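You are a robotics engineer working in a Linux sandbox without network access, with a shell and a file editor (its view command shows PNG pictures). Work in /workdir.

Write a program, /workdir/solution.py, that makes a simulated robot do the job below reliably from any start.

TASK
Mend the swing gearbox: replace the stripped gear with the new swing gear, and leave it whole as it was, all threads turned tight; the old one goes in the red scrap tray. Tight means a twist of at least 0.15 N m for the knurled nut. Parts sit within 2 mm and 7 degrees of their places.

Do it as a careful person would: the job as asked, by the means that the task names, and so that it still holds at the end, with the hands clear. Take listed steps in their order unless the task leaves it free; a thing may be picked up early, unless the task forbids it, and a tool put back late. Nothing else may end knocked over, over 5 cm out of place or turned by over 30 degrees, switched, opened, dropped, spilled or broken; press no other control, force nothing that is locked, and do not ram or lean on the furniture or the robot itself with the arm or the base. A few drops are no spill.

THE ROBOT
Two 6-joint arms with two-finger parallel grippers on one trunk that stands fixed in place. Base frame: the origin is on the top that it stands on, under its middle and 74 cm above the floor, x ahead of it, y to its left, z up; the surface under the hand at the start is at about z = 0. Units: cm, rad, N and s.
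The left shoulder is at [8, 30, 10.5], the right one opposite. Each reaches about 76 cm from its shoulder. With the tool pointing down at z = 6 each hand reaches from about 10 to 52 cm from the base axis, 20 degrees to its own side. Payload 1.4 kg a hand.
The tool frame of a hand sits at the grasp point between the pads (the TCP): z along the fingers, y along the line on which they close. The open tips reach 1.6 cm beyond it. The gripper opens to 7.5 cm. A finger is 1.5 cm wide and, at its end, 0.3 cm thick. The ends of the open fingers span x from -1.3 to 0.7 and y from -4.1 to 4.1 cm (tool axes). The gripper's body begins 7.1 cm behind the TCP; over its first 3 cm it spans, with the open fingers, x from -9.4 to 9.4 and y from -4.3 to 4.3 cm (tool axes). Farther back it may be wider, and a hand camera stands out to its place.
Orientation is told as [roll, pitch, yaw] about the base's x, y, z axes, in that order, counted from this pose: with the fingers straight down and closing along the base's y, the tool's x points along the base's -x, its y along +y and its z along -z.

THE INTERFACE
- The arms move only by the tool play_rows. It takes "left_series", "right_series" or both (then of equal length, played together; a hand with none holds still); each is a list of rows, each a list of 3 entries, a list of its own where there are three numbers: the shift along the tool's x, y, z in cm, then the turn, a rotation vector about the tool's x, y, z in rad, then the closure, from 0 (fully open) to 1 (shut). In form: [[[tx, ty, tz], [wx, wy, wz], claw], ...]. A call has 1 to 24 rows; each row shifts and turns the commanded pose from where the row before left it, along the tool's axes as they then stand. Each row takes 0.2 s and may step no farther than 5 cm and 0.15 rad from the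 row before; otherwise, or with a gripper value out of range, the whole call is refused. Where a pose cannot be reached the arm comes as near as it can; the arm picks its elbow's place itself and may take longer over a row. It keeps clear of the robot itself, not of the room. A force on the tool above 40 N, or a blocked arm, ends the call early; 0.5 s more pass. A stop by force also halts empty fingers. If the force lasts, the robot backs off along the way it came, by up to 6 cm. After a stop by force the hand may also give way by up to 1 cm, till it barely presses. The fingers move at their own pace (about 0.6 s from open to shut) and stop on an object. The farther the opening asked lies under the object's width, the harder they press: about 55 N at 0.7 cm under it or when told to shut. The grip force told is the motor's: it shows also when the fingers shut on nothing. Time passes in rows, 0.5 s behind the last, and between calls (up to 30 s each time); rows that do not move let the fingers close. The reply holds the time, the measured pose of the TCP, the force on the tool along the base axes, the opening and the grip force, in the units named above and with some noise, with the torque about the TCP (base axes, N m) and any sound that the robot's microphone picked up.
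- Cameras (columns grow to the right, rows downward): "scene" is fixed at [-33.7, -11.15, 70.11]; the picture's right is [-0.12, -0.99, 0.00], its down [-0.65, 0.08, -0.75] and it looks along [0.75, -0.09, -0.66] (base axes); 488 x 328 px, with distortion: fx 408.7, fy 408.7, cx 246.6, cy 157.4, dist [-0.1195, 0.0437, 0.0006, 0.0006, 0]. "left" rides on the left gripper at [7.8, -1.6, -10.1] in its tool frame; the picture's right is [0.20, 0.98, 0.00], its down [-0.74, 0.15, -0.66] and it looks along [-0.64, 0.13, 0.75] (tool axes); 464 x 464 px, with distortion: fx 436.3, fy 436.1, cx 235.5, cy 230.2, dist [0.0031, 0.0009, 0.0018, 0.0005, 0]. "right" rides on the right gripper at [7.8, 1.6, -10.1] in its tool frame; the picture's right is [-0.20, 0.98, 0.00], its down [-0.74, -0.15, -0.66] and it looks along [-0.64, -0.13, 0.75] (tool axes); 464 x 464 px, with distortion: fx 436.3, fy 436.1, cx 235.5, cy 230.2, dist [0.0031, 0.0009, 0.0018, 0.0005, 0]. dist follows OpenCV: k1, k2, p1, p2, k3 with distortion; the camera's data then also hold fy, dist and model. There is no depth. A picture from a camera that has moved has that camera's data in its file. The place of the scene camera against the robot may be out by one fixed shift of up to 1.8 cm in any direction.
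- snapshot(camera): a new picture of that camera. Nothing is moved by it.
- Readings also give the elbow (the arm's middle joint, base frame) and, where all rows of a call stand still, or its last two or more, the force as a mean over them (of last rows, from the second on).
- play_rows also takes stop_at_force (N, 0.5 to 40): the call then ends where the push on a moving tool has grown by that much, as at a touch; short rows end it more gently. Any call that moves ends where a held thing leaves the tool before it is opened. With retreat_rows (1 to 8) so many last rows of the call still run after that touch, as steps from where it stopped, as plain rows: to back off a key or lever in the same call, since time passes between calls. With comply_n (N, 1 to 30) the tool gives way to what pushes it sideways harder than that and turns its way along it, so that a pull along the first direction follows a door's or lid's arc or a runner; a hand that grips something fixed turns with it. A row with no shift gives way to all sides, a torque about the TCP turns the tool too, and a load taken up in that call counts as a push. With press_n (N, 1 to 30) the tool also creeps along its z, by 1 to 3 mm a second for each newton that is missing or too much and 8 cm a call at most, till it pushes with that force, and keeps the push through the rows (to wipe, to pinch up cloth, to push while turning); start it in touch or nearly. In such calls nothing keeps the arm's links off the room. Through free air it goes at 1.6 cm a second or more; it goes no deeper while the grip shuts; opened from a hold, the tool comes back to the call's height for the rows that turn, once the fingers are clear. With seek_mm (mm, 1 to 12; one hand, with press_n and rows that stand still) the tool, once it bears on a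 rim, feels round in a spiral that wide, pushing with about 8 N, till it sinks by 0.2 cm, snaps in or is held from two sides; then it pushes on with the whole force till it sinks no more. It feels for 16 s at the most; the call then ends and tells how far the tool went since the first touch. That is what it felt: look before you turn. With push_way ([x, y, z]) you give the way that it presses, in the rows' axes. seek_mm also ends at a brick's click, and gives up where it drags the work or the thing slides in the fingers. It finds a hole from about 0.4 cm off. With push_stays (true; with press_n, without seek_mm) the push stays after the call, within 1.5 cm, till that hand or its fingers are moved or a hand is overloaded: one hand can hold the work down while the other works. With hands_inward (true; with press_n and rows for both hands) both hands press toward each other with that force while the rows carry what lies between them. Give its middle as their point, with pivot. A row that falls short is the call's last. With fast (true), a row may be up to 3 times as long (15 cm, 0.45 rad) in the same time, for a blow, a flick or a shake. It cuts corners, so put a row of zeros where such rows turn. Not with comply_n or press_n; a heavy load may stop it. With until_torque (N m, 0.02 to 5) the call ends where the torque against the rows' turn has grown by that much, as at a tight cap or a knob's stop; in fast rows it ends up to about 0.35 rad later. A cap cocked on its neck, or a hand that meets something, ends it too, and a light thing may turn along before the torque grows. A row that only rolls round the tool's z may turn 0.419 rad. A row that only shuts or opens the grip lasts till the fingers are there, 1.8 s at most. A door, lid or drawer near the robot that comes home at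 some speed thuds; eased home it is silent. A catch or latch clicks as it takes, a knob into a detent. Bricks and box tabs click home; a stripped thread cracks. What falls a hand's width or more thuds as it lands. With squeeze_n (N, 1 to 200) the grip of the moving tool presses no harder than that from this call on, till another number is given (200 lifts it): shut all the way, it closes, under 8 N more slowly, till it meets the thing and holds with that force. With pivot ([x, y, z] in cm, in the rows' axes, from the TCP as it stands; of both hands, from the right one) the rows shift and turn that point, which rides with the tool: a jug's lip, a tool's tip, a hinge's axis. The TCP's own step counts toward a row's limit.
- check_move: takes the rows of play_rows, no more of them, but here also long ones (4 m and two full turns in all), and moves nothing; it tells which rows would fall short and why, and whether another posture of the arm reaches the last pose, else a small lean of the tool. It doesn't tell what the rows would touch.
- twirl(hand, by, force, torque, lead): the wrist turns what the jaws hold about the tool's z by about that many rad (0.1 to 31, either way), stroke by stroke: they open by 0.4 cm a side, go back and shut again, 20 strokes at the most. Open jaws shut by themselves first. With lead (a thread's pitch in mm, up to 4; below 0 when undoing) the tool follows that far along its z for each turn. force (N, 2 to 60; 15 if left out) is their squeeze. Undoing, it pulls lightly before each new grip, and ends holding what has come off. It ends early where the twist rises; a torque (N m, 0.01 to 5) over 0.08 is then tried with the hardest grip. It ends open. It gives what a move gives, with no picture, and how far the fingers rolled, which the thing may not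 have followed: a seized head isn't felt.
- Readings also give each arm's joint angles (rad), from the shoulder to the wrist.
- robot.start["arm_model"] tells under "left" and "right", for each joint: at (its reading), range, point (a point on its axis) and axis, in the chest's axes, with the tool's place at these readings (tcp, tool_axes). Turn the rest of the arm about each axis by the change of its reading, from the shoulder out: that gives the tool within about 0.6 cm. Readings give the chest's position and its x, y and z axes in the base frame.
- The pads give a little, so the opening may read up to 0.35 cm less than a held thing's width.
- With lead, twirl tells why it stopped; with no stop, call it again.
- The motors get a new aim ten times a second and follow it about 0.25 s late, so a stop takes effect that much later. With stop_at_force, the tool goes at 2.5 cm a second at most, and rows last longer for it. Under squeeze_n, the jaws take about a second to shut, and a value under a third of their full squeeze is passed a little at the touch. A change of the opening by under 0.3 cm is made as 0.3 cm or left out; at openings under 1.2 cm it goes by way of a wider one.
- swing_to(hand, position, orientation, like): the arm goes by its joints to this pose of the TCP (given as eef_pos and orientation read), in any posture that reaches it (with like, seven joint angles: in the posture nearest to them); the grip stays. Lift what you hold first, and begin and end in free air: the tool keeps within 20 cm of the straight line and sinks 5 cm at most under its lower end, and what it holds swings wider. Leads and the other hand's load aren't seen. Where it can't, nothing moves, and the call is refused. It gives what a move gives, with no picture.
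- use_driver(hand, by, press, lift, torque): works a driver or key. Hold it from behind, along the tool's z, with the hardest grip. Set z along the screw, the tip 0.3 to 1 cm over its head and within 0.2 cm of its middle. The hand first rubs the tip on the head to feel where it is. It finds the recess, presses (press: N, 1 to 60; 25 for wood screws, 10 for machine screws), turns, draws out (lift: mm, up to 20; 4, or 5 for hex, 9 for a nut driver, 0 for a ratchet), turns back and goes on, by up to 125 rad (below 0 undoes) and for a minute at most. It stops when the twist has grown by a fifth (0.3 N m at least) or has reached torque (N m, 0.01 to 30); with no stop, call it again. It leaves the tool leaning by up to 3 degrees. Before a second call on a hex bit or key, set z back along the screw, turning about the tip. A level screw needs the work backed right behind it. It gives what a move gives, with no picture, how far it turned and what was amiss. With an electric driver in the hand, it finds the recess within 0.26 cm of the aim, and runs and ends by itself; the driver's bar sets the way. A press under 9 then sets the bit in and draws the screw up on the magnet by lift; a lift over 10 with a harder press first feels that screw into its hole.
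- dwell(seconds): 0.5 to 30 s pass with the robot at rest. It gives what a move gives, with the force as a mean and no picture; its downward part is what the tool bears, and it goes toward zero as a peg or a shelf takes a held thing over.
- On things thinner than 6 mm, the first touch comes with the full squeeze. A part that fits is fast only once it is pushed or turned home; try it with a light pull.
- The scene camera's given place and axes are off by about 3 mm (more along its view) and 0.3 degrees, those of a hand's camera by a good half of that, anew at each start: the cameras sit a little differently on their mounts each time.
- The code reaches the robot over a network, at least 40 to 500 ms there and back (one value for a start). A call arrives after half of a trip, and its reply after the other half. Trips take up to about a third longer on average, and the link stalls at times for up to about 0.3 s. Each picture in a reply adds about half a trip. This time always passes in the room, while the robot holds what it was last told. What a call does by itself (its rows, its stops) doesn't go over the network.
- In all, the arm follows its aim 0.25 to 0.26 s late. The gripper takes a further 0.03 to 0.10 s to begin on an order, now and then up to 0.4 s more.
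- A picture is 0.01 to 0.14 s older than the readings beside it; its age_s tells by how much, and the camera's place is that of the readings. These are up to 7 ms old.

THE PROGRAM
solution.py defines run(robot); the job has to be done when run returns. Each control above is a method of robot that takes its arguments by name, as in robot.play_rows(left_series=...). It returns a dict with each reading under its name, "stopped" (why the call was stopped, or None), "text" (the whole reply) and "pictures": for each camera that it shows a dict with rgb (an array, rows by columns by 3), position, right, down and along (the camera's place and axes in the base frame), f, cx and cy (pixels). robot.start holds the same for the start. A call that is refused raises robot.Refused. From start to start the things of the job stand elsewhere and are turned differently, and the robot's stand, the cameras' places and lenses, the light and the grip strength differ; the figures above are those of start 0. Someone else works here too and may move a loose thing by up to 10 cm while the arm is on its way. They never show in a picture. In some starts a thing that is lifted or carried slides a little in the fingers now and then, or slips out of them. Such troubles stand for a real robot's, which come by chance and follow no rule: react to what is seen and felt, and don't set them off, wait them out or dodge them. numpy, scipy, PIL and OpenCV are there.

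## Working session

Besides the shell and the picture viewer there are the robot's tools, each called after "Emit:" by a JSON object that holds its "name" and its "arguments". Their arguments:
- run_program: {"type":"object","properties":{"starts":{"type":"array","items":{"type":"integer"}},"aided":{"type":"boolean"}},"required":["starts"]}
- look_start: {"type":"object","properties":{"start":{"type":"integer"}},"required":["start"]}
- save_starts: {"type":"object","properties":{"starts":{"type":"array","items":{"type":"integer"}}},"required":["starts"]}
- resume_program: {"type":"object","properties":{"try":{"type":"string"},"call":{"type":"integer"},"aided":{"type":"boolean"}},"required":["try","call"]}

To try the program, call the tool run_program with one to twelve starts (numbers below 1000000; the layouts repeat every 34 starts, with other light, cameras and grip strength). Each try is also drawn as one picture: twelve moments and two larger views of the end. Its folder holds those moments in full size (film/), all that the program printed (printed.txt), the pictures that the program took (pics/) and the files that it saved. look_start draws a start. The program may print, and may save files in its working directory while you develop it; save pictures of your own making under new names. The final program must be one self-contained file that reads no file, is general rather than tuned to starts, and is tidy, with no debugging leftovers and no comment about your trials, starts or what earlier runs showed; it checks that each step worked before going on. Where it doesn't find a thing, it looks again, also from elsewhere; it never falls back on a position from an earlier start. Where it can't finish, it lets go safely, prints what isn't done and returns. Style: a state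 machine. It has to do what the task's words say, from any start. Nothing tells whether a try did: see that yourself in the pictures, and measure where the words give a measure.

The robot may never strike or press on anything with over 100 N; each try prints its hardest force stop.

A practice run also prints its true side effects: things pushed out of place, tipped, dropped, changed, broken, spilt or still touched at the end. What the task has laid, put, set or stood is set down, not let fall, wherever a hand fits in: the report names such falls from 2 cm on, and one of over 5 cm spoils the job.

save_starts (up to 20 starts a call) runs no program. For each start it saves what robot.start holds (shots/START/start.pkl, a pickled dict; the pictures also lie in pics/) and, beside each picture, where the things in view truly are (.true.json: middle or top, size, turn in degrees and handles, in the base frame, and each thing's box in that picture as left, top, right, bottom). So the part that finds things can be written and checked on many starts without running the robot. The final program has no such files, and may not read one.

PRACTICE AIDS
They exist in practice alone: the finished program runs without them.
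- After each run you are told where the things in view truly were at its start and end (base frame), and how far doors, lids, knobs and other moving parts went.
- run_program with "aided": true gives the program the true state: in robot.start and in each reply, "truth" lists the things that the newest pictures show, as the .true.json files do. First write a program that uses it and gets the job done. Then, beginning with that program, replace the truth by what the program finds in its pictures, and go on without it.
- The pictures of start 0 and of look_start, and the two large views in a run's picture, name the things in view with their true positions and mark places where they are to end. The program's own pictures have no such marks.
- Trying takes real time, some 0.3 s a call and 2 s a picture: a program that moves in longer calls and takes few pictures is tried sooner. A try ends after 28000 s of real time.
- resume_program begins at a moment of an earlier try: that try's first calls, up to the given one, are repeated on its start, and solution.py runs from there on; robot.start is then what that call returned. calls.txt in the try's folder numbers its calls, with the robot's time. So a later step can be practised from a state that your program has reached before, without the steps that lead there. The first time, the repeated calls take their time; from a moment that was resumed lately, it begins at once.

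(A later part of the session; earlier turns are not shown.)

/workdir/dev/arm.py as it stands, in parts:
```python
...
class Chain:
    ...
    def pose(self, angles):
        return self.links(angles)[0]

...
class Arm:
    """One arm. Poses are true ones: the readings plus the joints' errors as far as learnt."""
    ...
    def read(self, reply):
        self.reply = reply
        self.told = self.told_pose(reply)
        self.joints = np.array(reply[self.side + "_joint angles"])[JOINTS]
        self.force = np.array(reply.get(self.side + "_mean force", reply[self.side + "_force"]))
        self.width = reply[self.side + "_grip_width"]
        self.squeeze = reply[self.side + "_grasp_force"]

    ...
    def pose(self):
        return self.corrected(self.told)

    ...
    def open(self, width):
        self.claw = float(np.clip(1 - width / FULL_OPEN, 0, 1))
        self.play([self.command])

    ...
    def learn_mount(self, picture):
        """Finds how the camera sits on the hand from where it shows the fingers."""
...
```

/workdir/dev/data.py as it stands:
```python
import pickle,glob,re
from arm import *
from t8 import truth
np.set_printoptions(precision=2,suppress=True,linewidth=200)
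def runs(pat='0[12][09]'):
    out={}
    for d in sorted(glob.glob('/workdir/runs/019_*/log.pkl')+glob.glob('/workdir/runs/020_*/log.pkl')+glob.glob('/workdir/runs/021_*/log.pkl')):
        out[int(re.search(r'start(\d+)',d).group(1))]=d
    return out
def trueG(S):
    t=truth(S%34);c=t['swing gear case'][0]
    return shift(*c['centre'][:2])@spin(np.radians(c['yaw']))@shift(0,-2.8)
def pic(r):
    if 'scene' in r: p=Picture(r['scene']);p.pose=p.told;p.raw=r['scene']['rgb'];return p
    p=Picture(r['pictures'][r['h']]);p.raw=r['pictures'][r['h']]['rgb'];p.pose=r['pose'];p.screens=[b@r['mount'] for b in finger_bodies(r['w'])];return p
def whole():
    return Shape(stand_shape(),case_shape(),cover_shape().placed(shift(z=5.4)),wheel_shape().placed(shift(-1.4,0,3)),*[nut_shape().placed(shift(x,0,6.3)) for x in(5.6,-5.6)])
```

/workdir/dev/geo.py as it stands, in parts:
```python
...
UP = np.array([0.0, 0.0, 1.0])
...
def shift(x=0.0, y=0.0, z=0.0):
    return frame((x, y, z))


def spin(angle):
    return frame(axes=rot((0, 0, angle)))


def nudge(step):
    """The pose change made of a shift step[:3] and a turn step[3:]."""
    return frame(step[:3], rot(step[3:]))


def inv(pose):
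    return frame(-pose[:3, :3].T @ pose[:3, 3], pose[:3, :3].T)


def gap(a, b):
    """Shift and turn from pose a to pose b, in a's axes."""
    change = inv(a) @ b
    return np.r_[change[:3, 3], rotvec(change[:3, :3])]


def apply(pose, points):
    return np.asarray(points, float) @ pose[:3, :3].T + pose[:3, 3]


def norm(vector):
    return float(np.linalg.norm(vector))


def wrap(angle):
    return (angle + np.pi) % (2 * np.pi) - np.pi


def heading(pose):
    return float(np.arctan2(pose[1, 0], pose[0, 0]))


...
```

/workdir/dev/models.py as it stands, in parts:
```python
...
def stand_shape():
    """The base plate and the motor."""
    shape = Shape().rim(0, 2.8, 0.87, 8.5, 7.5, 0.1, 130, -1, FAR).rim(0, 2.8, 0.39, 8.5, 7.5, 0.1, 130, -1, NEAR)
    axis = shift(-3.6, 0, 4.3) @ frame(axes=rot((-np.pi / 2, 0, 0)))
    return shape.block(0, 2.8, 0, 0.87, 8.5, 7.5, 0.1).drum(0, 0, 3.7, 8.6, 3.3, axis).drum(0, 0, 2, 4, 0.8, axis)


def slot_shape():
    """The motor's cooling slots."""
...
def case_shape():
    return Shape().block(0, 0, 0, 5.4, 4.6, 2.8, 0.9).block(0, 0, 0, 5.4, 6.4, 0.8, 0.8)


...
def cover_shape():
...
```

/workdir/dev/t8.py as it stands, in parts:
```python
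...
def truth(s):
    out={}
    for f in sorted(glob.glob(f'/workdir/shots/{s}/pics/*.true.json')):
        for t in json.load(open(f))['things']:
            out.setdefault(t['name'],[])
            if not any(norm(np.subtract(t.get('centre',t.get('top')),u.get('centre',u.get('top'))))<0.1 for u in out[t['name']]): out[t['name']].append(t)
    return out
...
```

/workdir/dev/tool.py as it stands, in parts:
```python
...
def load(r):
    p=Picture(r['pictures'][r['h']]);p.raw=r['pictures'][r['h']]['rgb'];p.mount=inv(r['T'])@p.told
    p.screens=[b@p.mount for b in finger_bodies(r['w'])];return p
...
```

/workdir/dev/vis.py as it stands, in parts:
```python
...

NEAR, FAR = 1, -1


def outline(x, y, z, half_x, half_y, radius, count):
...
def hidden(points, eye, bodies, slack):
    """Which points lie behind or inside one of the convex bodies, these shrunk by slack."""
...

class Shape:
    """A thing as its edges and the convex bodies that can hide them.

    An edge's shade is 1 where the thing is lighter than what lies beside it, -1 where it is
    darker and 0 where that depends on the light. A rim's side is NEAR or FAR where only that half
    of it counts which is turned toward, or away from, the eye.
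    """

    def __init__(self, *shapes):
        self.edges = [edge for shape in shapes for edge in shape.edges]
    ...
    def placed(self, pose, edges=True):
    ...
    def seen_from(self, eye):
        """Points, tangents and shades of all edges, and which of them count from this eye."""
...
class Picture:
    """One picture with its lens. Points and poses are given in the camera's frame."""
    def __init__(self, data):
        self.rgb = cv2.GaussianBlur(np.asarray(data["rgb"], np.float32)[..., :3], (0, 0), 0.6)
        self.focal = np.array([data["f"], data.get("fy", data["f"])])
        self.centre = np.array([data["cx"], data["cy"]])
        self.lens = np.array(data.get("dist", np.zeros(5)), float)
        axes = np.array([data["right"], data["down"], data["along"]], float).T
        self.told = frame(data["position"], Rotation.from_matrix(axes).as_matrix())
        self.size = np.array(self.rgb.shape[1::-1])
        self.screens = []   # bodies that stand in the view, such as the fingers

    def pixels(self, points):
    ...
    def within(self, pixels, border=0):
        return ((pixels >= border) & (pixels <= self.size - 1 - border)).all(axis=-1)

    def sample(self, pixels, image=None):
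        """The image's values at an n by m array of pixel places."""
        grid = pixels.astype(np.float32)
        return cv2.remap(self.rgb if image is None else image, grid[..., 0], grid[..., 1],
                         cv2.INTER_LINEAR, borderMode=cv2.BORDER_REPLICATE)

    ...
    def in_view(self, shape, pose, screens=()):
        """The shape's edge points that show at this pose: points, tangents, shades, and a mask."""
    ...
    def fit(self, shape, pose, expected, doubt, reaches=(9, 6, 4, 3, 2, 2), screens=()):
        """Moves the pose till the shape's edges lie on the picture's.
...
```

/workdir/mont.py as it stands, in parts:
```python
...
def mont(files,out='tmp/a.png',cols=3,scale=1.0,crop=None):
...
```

```bash
cd /workdir/dev && python3 - <<'EOF'
s=open('vis.py').read()
s+='''
    def shows(self, points):
        """Which points of the room lie in the picture and behind no screen."""
        seen = apply(inv(self.pose), points)
        return (self.within(self.pixels(seen), 2) & (seen[:, 2] > 2)
                & ~hidden(seen, np.zeros(3), self.screens, -0.2))

    def colours(self, points):
        """The colours at points of the room."""
        return self.sample(self.pixels(apply(inv(self.pose), points))[:, None])[:, 0]

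    def scan(self, shape, places, turns, step, count=6):
        """The likeliest poses in the room for a shape: at one of the places, turned by one of the turns."""
        middle = places.mean(axis=0)
        blur = max(1.0, 0.5 * step * self.focal[0] / norm(middle - self.pose[:3, 3]))
        soft = cv2.GaussianBlur(np.sqrt(self.rgb), (0, 0), blur) * blur
        down, right = np.gradient(soft, axis=(0, 1))
        field = np.dstack([(right ** 2 - down ** 2).sum(axis=2), (2 * right * down).sum(axis=2)])
        field /= (right ** 2 + down ** 2).sum(axis=2)[..., None] + 0.15
        for planes in self.screens:
            pass
        camera = inv(self.pose)
        merits = []
        for turn in turns:
            eye = apply(inv(shift(*middle) @ turn), self.pose[:3, 3])
            points, ways, _, keep = shape.seen_from(eye)
            keep = np.flatnonzero(keep & ~hidden(points, eye, shape.bodies, 0.03))
            keep = keep[::len(keep) // 70 + 1]
            seen = (apply(camera, places)[:, None] + apply(turn, points[keep]) @ camera[:3, :3].T).astype(np.float32)
            pixels = self.pixels(seen)
            along = self.pixels(seen + 0.1 * ways[keep] @ (camera @ turn)[:3, :3].T) - pixels
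            x, y = along[..., 0], along[..., 1]
            edge = self.sample(pixels, field)
            agree = (edge[..., 0] * (y * y - x * x) - edge[..., 1] * 2 * x * y) / (x * x + y * y + 1e-9)
            merits.append((agree * self.within(pixels)).mean(axis=1))
        merits, found = np.array(merits), []
        for _ in range(count):
            turn, place = np.unravel_index(merits.argmax(), merits.shape)
            found.append((shift(*places[place]) @ turns[turn],merits.max()))
            alike = [norm(gap(turns[turn], other)[3:]) < 0.4 for other in turns]
            merits[np.ix_(alike, np.linalg.norm(places - places[place], axis=1) < 3 * step)] = -1
        return found
'''
open('vis.py','w').write(s)
EOF
cat > t17.py <<'EOF'
from data import *
import time
from multiprocessing import Pool
def grid(c,half,step,z=0):
    a=np.arange(-half,half+1e-6,step);X,Y=np.meshgrid(a,a);return np.c_[X.ravel()+c[0],Y.ravel()+c[1],np.full(X.size,z)]
def one(a):
    S,f=a;L=pickle.load(open(f,'rb'));G=trueG(S);sh=whole();sh2=Shape(sh,slot_shape());out=f'{S}:'
    coarse=Shape(stand_shape(),case_shape(),cover_shape().placed(shift(z=5.4)))
    for r in L:
        if r['tag'] not in('survey','scene'): continue
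        p=pic(r);t=time.time();P=grid((30,0),50,1.0);P=P[(P[:,0]>5)&(P[:,0]<55)];P=P[p.shows(P+[0,0,4])]
        vis=p.shows(apply(G,[[0,0,4.]]))[0]
        if not len(P): continue
        c=p.scan(coarse,P,[spin(a) for a in np.arange(36)*np.pi/18],1.0);t1=time.time()-t
        F=[]
        for T,m in c:
            E=inv(p.pose)@T;T2,s=p.fit(sh,E,E,[2,2,2,.05,.05,.15],(14,12,9,6,4,3));T2,s=p.fit(sh2,T2,E,[2,2,2,.05,.05,.15],(3,2,2));N=p.pose@T2
            F.append((s,len(p.in_view(sh2,T2)[0]),norm(N[:2,3]-G[:2,3])<5 and abs(wrap(heading(N)-heading(G)))<0.2,m))
        k=max(range(len(F)),key=lambda k:F[k][0]*min(1,F[k][1]/200));b=F[k]
        out+=f" {r['tag'][:2] if r['tag']=='scene' else ''}{'V' if vis else '-'}{'+' if b[2] else 'x'}{b[0]:.2f}/{b[1]}#{k}"
    return out+f'  t {t1:.1f} {time.time()-t:.1f}'
if __name__=='__main__':
    with Pool(2) as P:
        for o in P.imap(one,runs().items()): print(o)
EOF
time OMP_NUM_THREADS=1 python3 t17.py
```

```text
37: -x0.26/430#2 Vx0.43/299#5 V+0.87/501#0 Vx0.19/447#1 -x0.18/334#2 -x0.27/279#5 Vx0.47/302#2 -x0.33/441#4 -x0.14/478#4 -x0.10/315#2 scV+0.84/522#0  t 2.3 2.9
41: -x0.19/277#1 V+0.29/493#3 -x0.26/458#0 -x0.22/451#4 -x0.05/443#0 Vx0.27/470#4 V+0.79/473#0 Vx0.20/423#1 -x0.08/367#0 -x0.17/391#1 scV+0.78/511#0  t 2.1 2.6
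43: V+0.83/471#0 -x0.25/429#0 -x0.26/273#1 -x0.23/404#2 -x0.10/387#4 V+0.85/446#0 V+0.85/362#0 -x0.31/307#5 -x0.22/277#5 -x0.13/385#1 scV+0.83/506#0  t 1.9 2.4
35: -x0.13/141#0 Vx0.26/271#3 -x0.43/366#0 -x0.23/454#5 -x0.21/421#4 Vx0.29/465#4 -x0.42/320#0 -x0.21/454#0 -x0.16/450#0 -x0.07/434#1 scV+0.77/502#0  t 1.5 1.9
36: Vx0.36/386#1 -x0.25/402#3 -x0.25/471#4 -x0.12/443#5 -x0.15/475#2 -x0.31/483#4 V+0.88/492#0 V+0.87/356#0 -x0.22/290#1 -x0.16/416#0 scVx0.34/487#2  t 1.8 2.2
38: Vx0.16/220#4 Vx0.28/454#2 -x0.25/340#2 -x0.28/390#0 -x0.20/441#2 V+0.79/473#1 -x0.33/237#1 -x0.16/392#2 -x0.10/402#4 -x0.11/448#5 scV+0.72/496#0  t 1.5 2.0
39: V+0.85/459#0 -x0.28/328#4 -x0.26/471#2 -x0.28/266#4 -x0.09/397#1 V+0.80/470#2 -x0.27/427#4 -x0.43/443#0 -x0.23/445#0 -x0.17/396#0 scV+0.81/513#0  t 2.0 2.4
40: -x0.22/178#0 -x0.41/218#0 -x0.33/481#4 V+0.82/396#0 -x0.11/209#5 -x0.28/308#0 -x0.31/303#5 -x0.19/458#0 -x0.06/413#1 -x0.15/459#3 scV+0.73/496#0  t 2.2 2.6
42: V+0.40/400#1 -x0.24/171#3 -x0.27/469#5 -x0.14/448#3 -x0.15/485#0 -x0.22/369#2 V+0.80/431#0 V+0.84/431#0 Vx0.19/400#0 -x0.12/407#3 scV+0.80/507#0  t 2.2 2.9
44: -x0.26/185#4 -x0.40/290#5 -+0.69/369#0 V+0.89/441#0 -x0.14/275#4 -x0.23/442#0 -x0.22/316#5 -x0.18/402#0 -x0.12/423#4 -x0.08/430#3 scV+0.62/506#0  t 1.9 2.4
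45: V+0.84/453#2 V+0.88/367#0 -x0.27/330#5 -x0.23/333#1 -x0.07/439#1 V+0.83/459#0 Vx0.18/334#4 -x0.21/473#2 -x0.16/410#5 -x0.15/392#1 scV+0.42/509#2  t 2.4 2.7
46: Vx0.18/312#0 -x0.32/334#2 -x0.31/394#0 -x0.10/289#5 -x0.16/475#0 -x0.25/448#2 V+0.84/407#0 Vx0.24/431#2 -x0.23/410#3 -x0.07/400#2 scV+0.80/526#0  t 1.6 2.0
47: Vx0.10/254#2 -x0.21/346#0 -x0.26/455#0 -x0.12/413#4 -x0.17/447#4 -x0.18/383#4 Vx0.40/320#0 V+0.85/457#0 Vx0.24/316#0 -x0.14/425#4 scV+0.59/510#0  t 1.8 2.2
48: -x0.19/436#0 V+0.82/341#1 V+0.85/479#0 V+0.87/254#1 -x0.04/424#3 V+0.59/300#2 -x0.24/265#4 -x0.14/439#1 -x0.10/472#3 -x0.04/400#4 scV+0.80/489#0  t 1.8 2.2
real	1m24.394s
user	2m41.779s
sys	0m2.344s
```

```bash
cd /workdir/dev && cat > t18.py <<'EOF'
from data import *
ims=[]
for S,f in runs().items():
    L=pickle.load(open(f,'rb'));t=truth(S%34);out=f'{S}'
    for r in L:
        if r['tag'] in('blu','red'):
            p=pic(r);ims.append(p.raw[...,::-1].copy());c=t['blue spares tray' if r['tag']=='blu' else 'red scrap tray'][0]['centre']
            for name,rad in(('in',3.8),('out',11)):
                a=np.arange(40)*np.pi/20;P=np.c_[c[0]+rad*np.cos(a),c[1]+rad*np.sin(a),0*a+0.4];P=P[p.shows(P)]
                if len(P):
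                    C=p.colours(P);m=np.median(C,0);out+=f" | {r['tag']} {name} {m.astype(int)} {(m[0]-m[1])/m.sum():.2f} {(m[1]-m[2])/m.sum():.2f}"
    print(out)
import sys;sys.path.insert(0,'..');from mont import mont
mont(ims,'/workdir/tmp/a.png',8,0.42)
EOF
python3 t18.py
```

```text
37 | blu in [ 84 133 204] -0.11 -0.17 | blu out [205 168 125] 0.07 0.09 | red in [189  75  70] 0.34 0.01 | red out [163 135 102] 0.07 0.08
41 | blu in [ 43  70 115] -0.12 -0.19 | blu out [152 129  95] 0.06 0.09 | red in [169  64  58] 0.36 0.02 | red out [152 125  90] 0.07 0.09
43 | blu in [ 62  92 145] -0.10 -0.18 | blu out [175 141 101] 0.08 0.09 | red in [182  67  60] 0.37 0.02 | red out [164 131  93] 0.08 0.10
35 | blu in [ 72 106 162] -0.10 -0.17 | blu out [188 151 107] 0.08 0.10 | red in [184  65  57] 0.39 0.02 | red out [176 137  97] 0.09 0.10
36 | blu in [ 56  90 137] -0.12 -0.17 | blu out [133 109  76] 0.08 0.10 | red in [160  59  50] 0.38 0.03 | red out [150 113  77] 0.11 0.11
38 | blu in [ 64  96 147] -0.10 -0.17 | blu out [164 133  95] 0.08 0.10 | red in [184  65  58] 0.38 0.02 | red out [162 118  82] 0.12 0.10
39 | blu in [ 62 100 157] -0.12 -0.18 | blu out [157 132  97] 0.06 0.09 | red in [123  45  41] 0.37 0.02 | red out [163 136  99] 0.07 0.09
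40 | blu in [ 90 134 195] -0.10 -0.15 | blu out [204 170 120] 0.07 0.10 | red in [172  61  52] 0.39 0.03 | red out [142 113  77] 0.09 0.11
42 | blu in [ 59  88 139] -0.10 -0.18 | blu out [171 137 101] 0.08 0.09 | red in [169  62  56] 0.37 0.02 | red out [150 116  84] 0.10 0.09
44 | blu in [ 74 110 174] -0.10 -0.18 | blu out [190 160 124] 0.06 0.08 | red in [202  77  72] 0.35 0.01 | red out [172 142 109] 0.07 0.08
45 | blu in [ 62  99 158] -0.12 -0.18 | blu out [159 132  97] 0.07 0.09 | red in [139  51  46] 0.37 0.02 | red out [120  94  69] 0.09 0.09
46 | blu in [ 64 112 189] -0.13 -0.21 | blu out [173 153 126] 0.04 0.06 | red in [200  84  84] 0.31 0.00 | red out [189 165 133] 0.05 0.07
47 | blu in [ 49  82 129] -0.13 -0.18 | blu out [133 112  84] 0.06 0.08 | red in [165  62  59] 0.36 0.01 | red out [150 126  96] 0.06 0.08
48 | blu in [ 77 123 198] -0.12 -0.19 | blu out [186 156 122] 0.06 0.07 | red in [173  63  61] 0.37 0.01 | red out [118  97  74] 0.07 0.08
```

View /workdir/tmp/a.png

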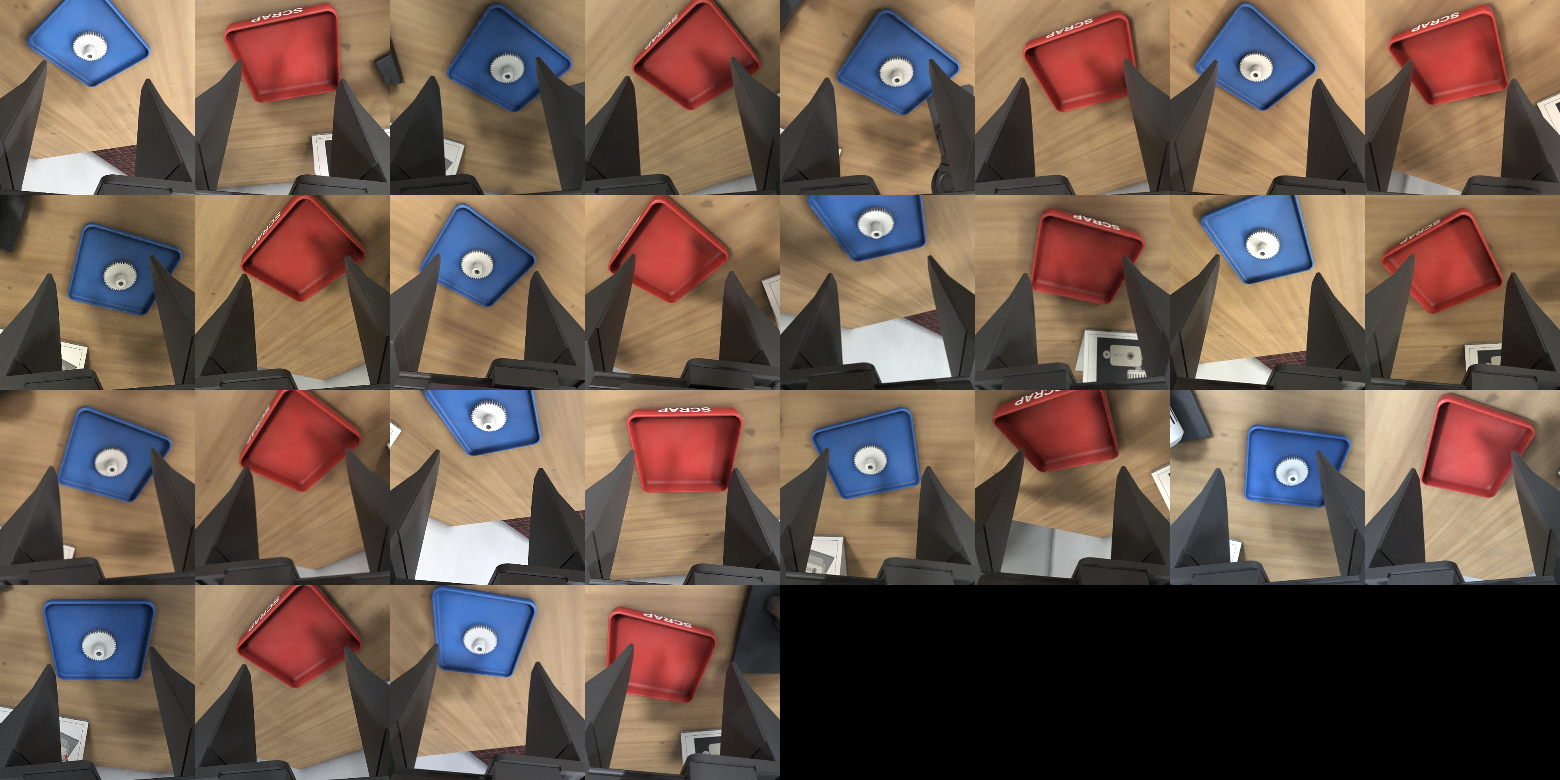

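```bash
cd /workdir/dev && mkdir -p old && cp *.py old/ && python3 - <<'EOF'
s=open('vis.py').read()
s=s[:s.index('''
    def shows(self''')]
s=s.replace('''        self.screens = []   # bodies that stand in the view, such as the fingers
''','''        self.pose = self.told   # where the camera is in the room, as far as known
        self.screens = []       # bodies that stand in the view, such as the fingers
''')
s=s.replace('''NEAR, FAR = 1, -1
''','''NEAR, FAR = 1, -1
UNSEEN, WOOD, RED, BLUE, OTHER = range(5)
''')
s=s.replace('''class Shape:
''','''def clearance(points, bodies):
    """How near the points come to the convex bodies; below 0 where one is inside."""
    return min(float((points @ planes[:, :3].T + planes[:, 3]).max(axis=1).min()) for planes in bodies)


def grid(middle, half, step):
    """Level places within a radius of a point."""
    x, y = np.meshgrid(*[np.arange(-half, half + step / 2, step)] * 2)
    return (np.c_[x.ravel(), y.ravel(), np.zeros(x.size)] + middle)[np.hypot(x, y).ravel() <= half]


class Shape:
''')
s+='''
    def fit_near(self, shape, expected, doubt, tries, reaches=(9, 6, 4, 3, 2), screens=()):
        """The best of several fits, begun at and around the expected pose."""
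        scatter = np.random.default_rng(0).normal(size=(tries, 6)) * 0.6 * np.asarray(doubt)
        scatter[0] = 0
        return max((self.fit(shape, expected @ nudge(step), expected, doubt, reaches, screens) for step in scatter),
                   key=lambda result: result[1])

    def shows(self, points, screens=()):
        """Which points of the room lie in the picture and behind no screen."""
        seen = apply(inv(self.pose), points)
        shown = self.within(self.pixels(seen), 2) & (seen[:, 2] > 2)
        shown[shown] = ~hidden(seen[shown], np.zeros(3), self.screens + list(screens), -0.3)
        return shown

    def colours(self, points, screens=()):
        """What is seen at points of the room: UNSEEN, WOOD, RED, BLUE or OTHER."""
        rgb = self.sample(self.pixels(apply(inv(self.pose), points))[:, None])[:, 0]
        red, green, blue = (rgb / (rgb.sum(axis=1, keepdims=True) + 1)).T
        tests = [~self.shows(points, screens), red - green > 0.23, blue - red > 0.16,
                 (red - blue > 0.06) & (green - blue > 0.025) & (red - green < 0.17)]
        return np.select(tests, [UNSEEN, RED, BLUE, WOOD], OTHER)

    def edge_field(self, blur):
        """The way of the picture's edges at one scale, as cosine and sine of twice their normal's angle."""
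        soft = cv2.GaussianBlur(np.sqrt(self.rgb), (0, 0), blur) * blur
        down, right = np.gradient(soft, axis=(0, 1))
        field = np.dstack([(right ** 2 - down ** 2).sum(axis=2), (2 * right * down).sum(axis=2)])
        field /= (right ** 2 + down ** 2).sum(axis=2)[..., None] + 0.15
        u, v = np.meshgrid(*[np.arange(4, size, 8) for size in self.size])
        rays = np.c_[(np.c_[u.ravel(), v.ravel()] - self.centre) / self.focal, np.ones(u.size)]
        free = ~hidden(40 * rays, np.zeros(3), self.screens, -0.3).reshape(u.shape)
        return field * cv2.resize(free.astype(np.float32), tuple(self.size))[..., None]

    def scan(self, shape, places, turns, step, count=6):
        """The likeliest poses in the room for a shape that is at one of the places, in one of the turns."""
        middle, camera = places.mean(axis=0), inv(self.pose)
        field = self.edge_field(max(1.0, 0.5 * step * self.focal[0] / norm(middle - self.pose[:3, 3])))
        merits = []
        for turn in turns:
            eye = apply(inv(shift(*middle) @ turn), self.pose[:3, 3])
            points, ways, _, keep = shape.seen_from(eye)
            keep = np.flatnonzero(keep & ~hidden(points, eye, shape.bodies, 0.03))
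            keep = keep[::len(keep) // 70 + 1]
            seen = apply(camera, places)[:, None] + apply(turn, points[keep]) @ camera[:3, :3].T
            pixels = self.pixels(seen.astype(np.float32))
            ahead = self.pixels((seen + 0.1 * ways[keep] @ (camera @ turn)[:3, :3].T).astype(np.float32))
            x, y = np.moveaxis(ahead - pixels, 2, 0)
            edge = self.sample(pixels, field)
            agree = (edge[..., 0] * (y * y - x * x) - edge[..., 1] * 2 * x * y) / (x * x + y * y + 1e-9)
            merits.append((agree * self.within(pixels)).mean(axis=1))
        merits, found = np.array(merits), []
        for _ in range(count):
            turn, place = np.unravel_index(merits.argmax(), merits.shape)
            found.append(shift(*places[place]) @ turns[turn])
            alike = [norm(gap(turns[turn], other)[3:]) < 0.4 for other in turns]
            merits[np.ix_(alike, np.linalg.norm(places - places[place], axis=1) < 3 * step)] = -1
        return found


class Plan:
    """The table as seen from above, in cells of 1 cm."""

    X, Y = np.meshgrid(np.arange(-10.0, 85), np.arange(-75.0, 76), indexing="ij")
    CELLS = np.c_[X.ravel(), Y.ravel(), np.zeros(X.size)]

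    def __init__(self):
        self.colours = np.full(self.X.shape, UNSEEN)

    def draw(self, picture, height=0.0, screens=()):
        seen = picture.colours(self.CELLS + height * UP, screens).reshape(self.X.shape)
        self.colours = np.where(seen == UNSEEN, self.colours, seen)
        return self

    def tray(self, colour):
        """The middle of the patch most like a tray of that colour, and how like one it is (up to 1)."""
        radius = np.hypot(*np.mgrid[-13:14, -13:14])
        inside, beside = np.clip(8 - radius, 0, 4), 1.0 * ((radius > 11) & (radius < 13))
        match = 1.0 * (self.colours == colour)
        merit = (cv2.filter2D(match - (self.colours == WOOD), -1, inside / inside.sum())
                 - 3 * cv2.filter2D(match, -1, beside / beside.sum()))
        return self.CELLS[merit.argmax()], float(merit.max())

    def distances(self, colours, least):
        """Each cell's distance from the nearest patch of these colours that is at least so wide."""
        patches = cv2.morphologyEx(np.isin(self.colours, colours).astype(np.uint8), cv2.MORPH_OPEN,
                                   np.ones((least, least), np.uint8))
        return cv2.distanceTransform(1 - patches, cv2.DIST_L2, 5)

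    def at(self, values, places):
        return values[tuple(np.clip(np.round(places[..., k] - self.CELLS[0, k]).astype(int), 0, values.shape[k] - 1)
                            for k in (0, 1))]
'''
open('vis.py','w').write(s)
EOF
cat > t19.py <<'EOF'
from data import *
import time
def one(a):
    S,f=a;L=pickle.load(open(f,'rb'));t=truth(S%34);out=f'{S}:'
    for col,n in((RED,'red scrap tray'),(BLUE,'blue spares tray')):
        out+='\n   '+n[:3]
        for r in L:
            if r['tag'] not in('survey','scene','red','blu'): continue
            p=pic(r);c,m=Plan().draw(p,1.0).tray(col)
            if m>0.15: out+=f" {r['tag'][:2]}{m:.2f}/{norm(c[:2]-t[n][0]['centre'][:2]):.0f}"
    return out
for a in runs().items(): print(one(a))
print('scene starts')
for s in range(34):
    st=pickle.load(open(f'/workdir/shots/{s}/start.pkl','rb'));P=Plan().draw(Picture(st['pictures']['scene']),1.0);t=truth(s)
    print(s,*[f"{P.tray(col)[1]:.2f}/{norm(P.tray(col)[0][:2]-t[n][0]['centre'][:2]):.0f}" for col,n in((RED,'red scrap tray'),(BLUE,'blue spares tray'))],end=' | ')
print('\nmount scatter')
for S,f in runs().items():
    L=pickle.load(open(f,'rb'));st=[r for r in L if r['tag']=='scene'][0]['start'];side=L[-1]['h']
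    class R: start=st
    a=Arm(R,side,st);M=[]
    for r in L:
        if r.get('h')==side:
            a.width=r['w'];m,s=a.learn_mount(pic(r));M.append(np.r_[m[:3,3]-L[-1]['mount'][:3,3],s,r['w']])
    M=np.array(M);o=M[M[:,4]>7];c=M[M[:,4]<7]
    print(S,'open',np.median(o[:,:4],0),o[:,:3].std(0),'narrow',np.median(c[:,:4],0),c[:,:3].std(0))
EOF
time OMP_NUM_THREADS=1 python3 t19.py
```

```text
37:
   red su0.88/3 su0.83/2 su0.89/1 su0.51/3 sc0.89/1 re0.89/2
   blu su0.17/5 su0.58/5 sc0.70/1 bl0.67/1
41:
   red su0.74/5 su0.17/5 su0.97/3 sc0.94/1 re0.88/1
   blu su0.32/2 su0.47/2 sc0.70/2 bl0.63/1
43:
   red su0.80/6 su0.26/2 su0.95/3 su0.19/3 sc0.95/3 re0.90/1
   blu su0.15/1 su0.48/2 sc0.72/2 bl0.64/2
35:
   red su0.79/3 su0.36/1 su0.37/2 su0.88/2 su0.72/3 sc0.92/1 re0.90/1
   blu su0.38/2 su0.64/0 su0.16/11 sc0.58/1 bl0.67/0
36:
   red su0.25/6 su0.92/5 sc0.93/2 re0.94/2
   blu su0.61/4 su0.54/3 su0.18/5 su0.74/6 bl0.67/3
38:
   red su0.60/7 su0.66/3 su0.42/4 su0.81/2 su0.55/1 sc0.73/3 re0.88/2
   blu su0.62/2 su0.63/1 su0.16/4 sc0.70/1 bl0.72/0
39:
   red su0.88/3 su0.17/1 su0.73/1 su0.63/1 sc0.89/1 re0.88/1
   blu su0.46/2 su0.72/1 su0.57/1 su0.66/3 sc0.70/0 bl0.63/1
40:
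   red su0.78/4 su0.67/2 su0.86/1 su0.38/2 sc0.89/0 re0.86/2
   blu su0.72/2 sc0.67/1 bl0.75/1
42:
   red su0.98/3 sc0.91/2 re0.94/2
   blu su0.73/4 su0.65/2 su0.75/2 su0.22/2 sc0.75/2 bl0.71/1
44:
   red su0.84/2 su0.77/1 su0.81/5 su0.33/2 sc0.50/3 re0.92/2
   blu su0.60/5 sc0.69/2 bl0.52/2
45:
   red su0.67/3 su0.16/5 su0.57/1 su0.92/1 su0.77/1 sc0.92/2 re0.98/4
   blu su0.15/3 su0.72/1 su0.69/1 su0.36/4 su0.59/1 sc0.46/1 bl0.70/0
46:
   red su0.37/6 su0.89/5 sc0.90/2 re0.92/2
   blu su0.66/1 su0.61/1 su0.23/1 su0.75/6 sc0.73/2 bl0.65/2
47:
   red su0.15/3 su0.82/3 sc0.53/2 re0.89/1
   blu su0.65/1 su0.69/1 su0.35/3 su0.50/4 su0.38/4 sc0.70/1 bl0.72/2
48:
   red su0.92/5 su0.64/3 su0.78/1 su0.52/2 sc0.90/1 re0.82/3
   blu su0.74/4 sc0.70/1 bl0.73/1
scene starts
0 0.89/1 0.48/2 | 1 0.93/2 0.56/2 | 2 0.93/2 0.66/1 | 3 0.95/1 0.14/3 | 4 0.91/2 0.68/2 | 5 0.94/2 0.65/1 | 6 0.91/1 0.00/113 | 7 0.92/3 0.71/2 | 8 0.71/3 0.69/2 | 9 0.95/1 0.71/1 | 10 0.90/3 0.24/1 | 11 0.93/2 0.69/1 | 12 0.28/2 0.68/2 | 13 0.91/1 0.71/2 | 14 0.57/0 0.10/2 | 15 0.91/2 0.69/2 | 16 0.93/2 0.09/2 | 17 0.92/1 0.68/1 | 18 0.92/2 0.73/1 | 19 0.92/2 0.70/1 | 20 0.92/1 0.46/0 | 21 0.72/1 0.36/2 | 22 0.65/3 0.67/1 | 23 0.73/3 0.69/1 | 24 0.82/3 0.65/2 | 25 0.94/1 0.70/1 | 26 0.89/2 0.34/1 | 27 0.91/0 0.50/1 | 28 0.22/1 0.17/0 | 29 0.65/58 0.68/2 | 30 0.93/1 0.32/2 | 31 0.64/1 0.71/3 | 32 0.83/2 0.70/2 | 33 0.85/3 0.61/2 | 
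mount scatter
37 open [-0.    0.    0.    0.89] [0.   0.   0.01] narrow [-0.07  0.02  0.09  0.85] [0.   0.   0.01]
41 open [ 0.   -0.   -0.    0.82] [0. 0. 0.] narrow [-0.01 -0.01 -0.    0.62] [0.03 0.01 0.07]
43 open [-0.   -0.   -0.01  0.85] [0.01 0.   0.01] narrow [-0.04 -0.02  0.04  0.85] [0.02 0.   0.04]
35 open [ 0.   -0.   -0.    0.92] [0. 0. 0.] narrow [-0.07  0.02  0.09  0.87] [0.01 0.   0.02]
36 open [ 0.    0.   -0.    0.87] [0. 0. 0.] narrow [-0.12 -0.03  0.17  0.79] [0.01 0.   0.02]
38 open [-0.   -0.    0.01  0.92] [0.01 0.   0.02] narrow [-0.16  0.04  0.27  0.81] [0.02 0.01 0.05]
39 open [ 0.01  0.   -0.01  0.88] [0.   0.   0.01] narrow [-0.13 -0.03  0.2   0.83] [0.01 0.   0.01]
40 open [-0.    0.    0.    0.93] [0.   0.   0.01] narrow [-0.08  0.02  0.13  0.89] [0.01 0.   0.01]
42 open [-0.    0.    0.01  0.89] [0.   0.   0.01] narrow [-0.11 -0.03  0.17  0.83] [0.01 0.   0.02]
44 open [ 0.   0.  -0.   0.9] [0.   0.   0.01] narrow [-0.06  0.02  0.08  0.89] [0.01 0.   0.01]
45 open [0.   0.   0.01 0.93] [0.   0.   0.01] narrow [-0.11  0.03  0.16  0.87] [0.   0.   0.01]
46 open [0.   0.   0.01 0.88] [0.01 0.   0.01] narrow [-0.11 -0.04  0.17  0.78] [0.01 0.   0.01]
47 open [0.   0.   0.01 0.87] [0. 0. 0.] narrow [-0.08 -0.02  0.12  0.85] [0.   0.   0.01]
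48 open [-0.    0.    0.    0.82] [0.   0.   0.01] narrow [-0.12  0.03  0.18  0.85] [0.   0.   0.01]
real	0m12.701s
user	0m11.808s
sys	0m0.532s
```

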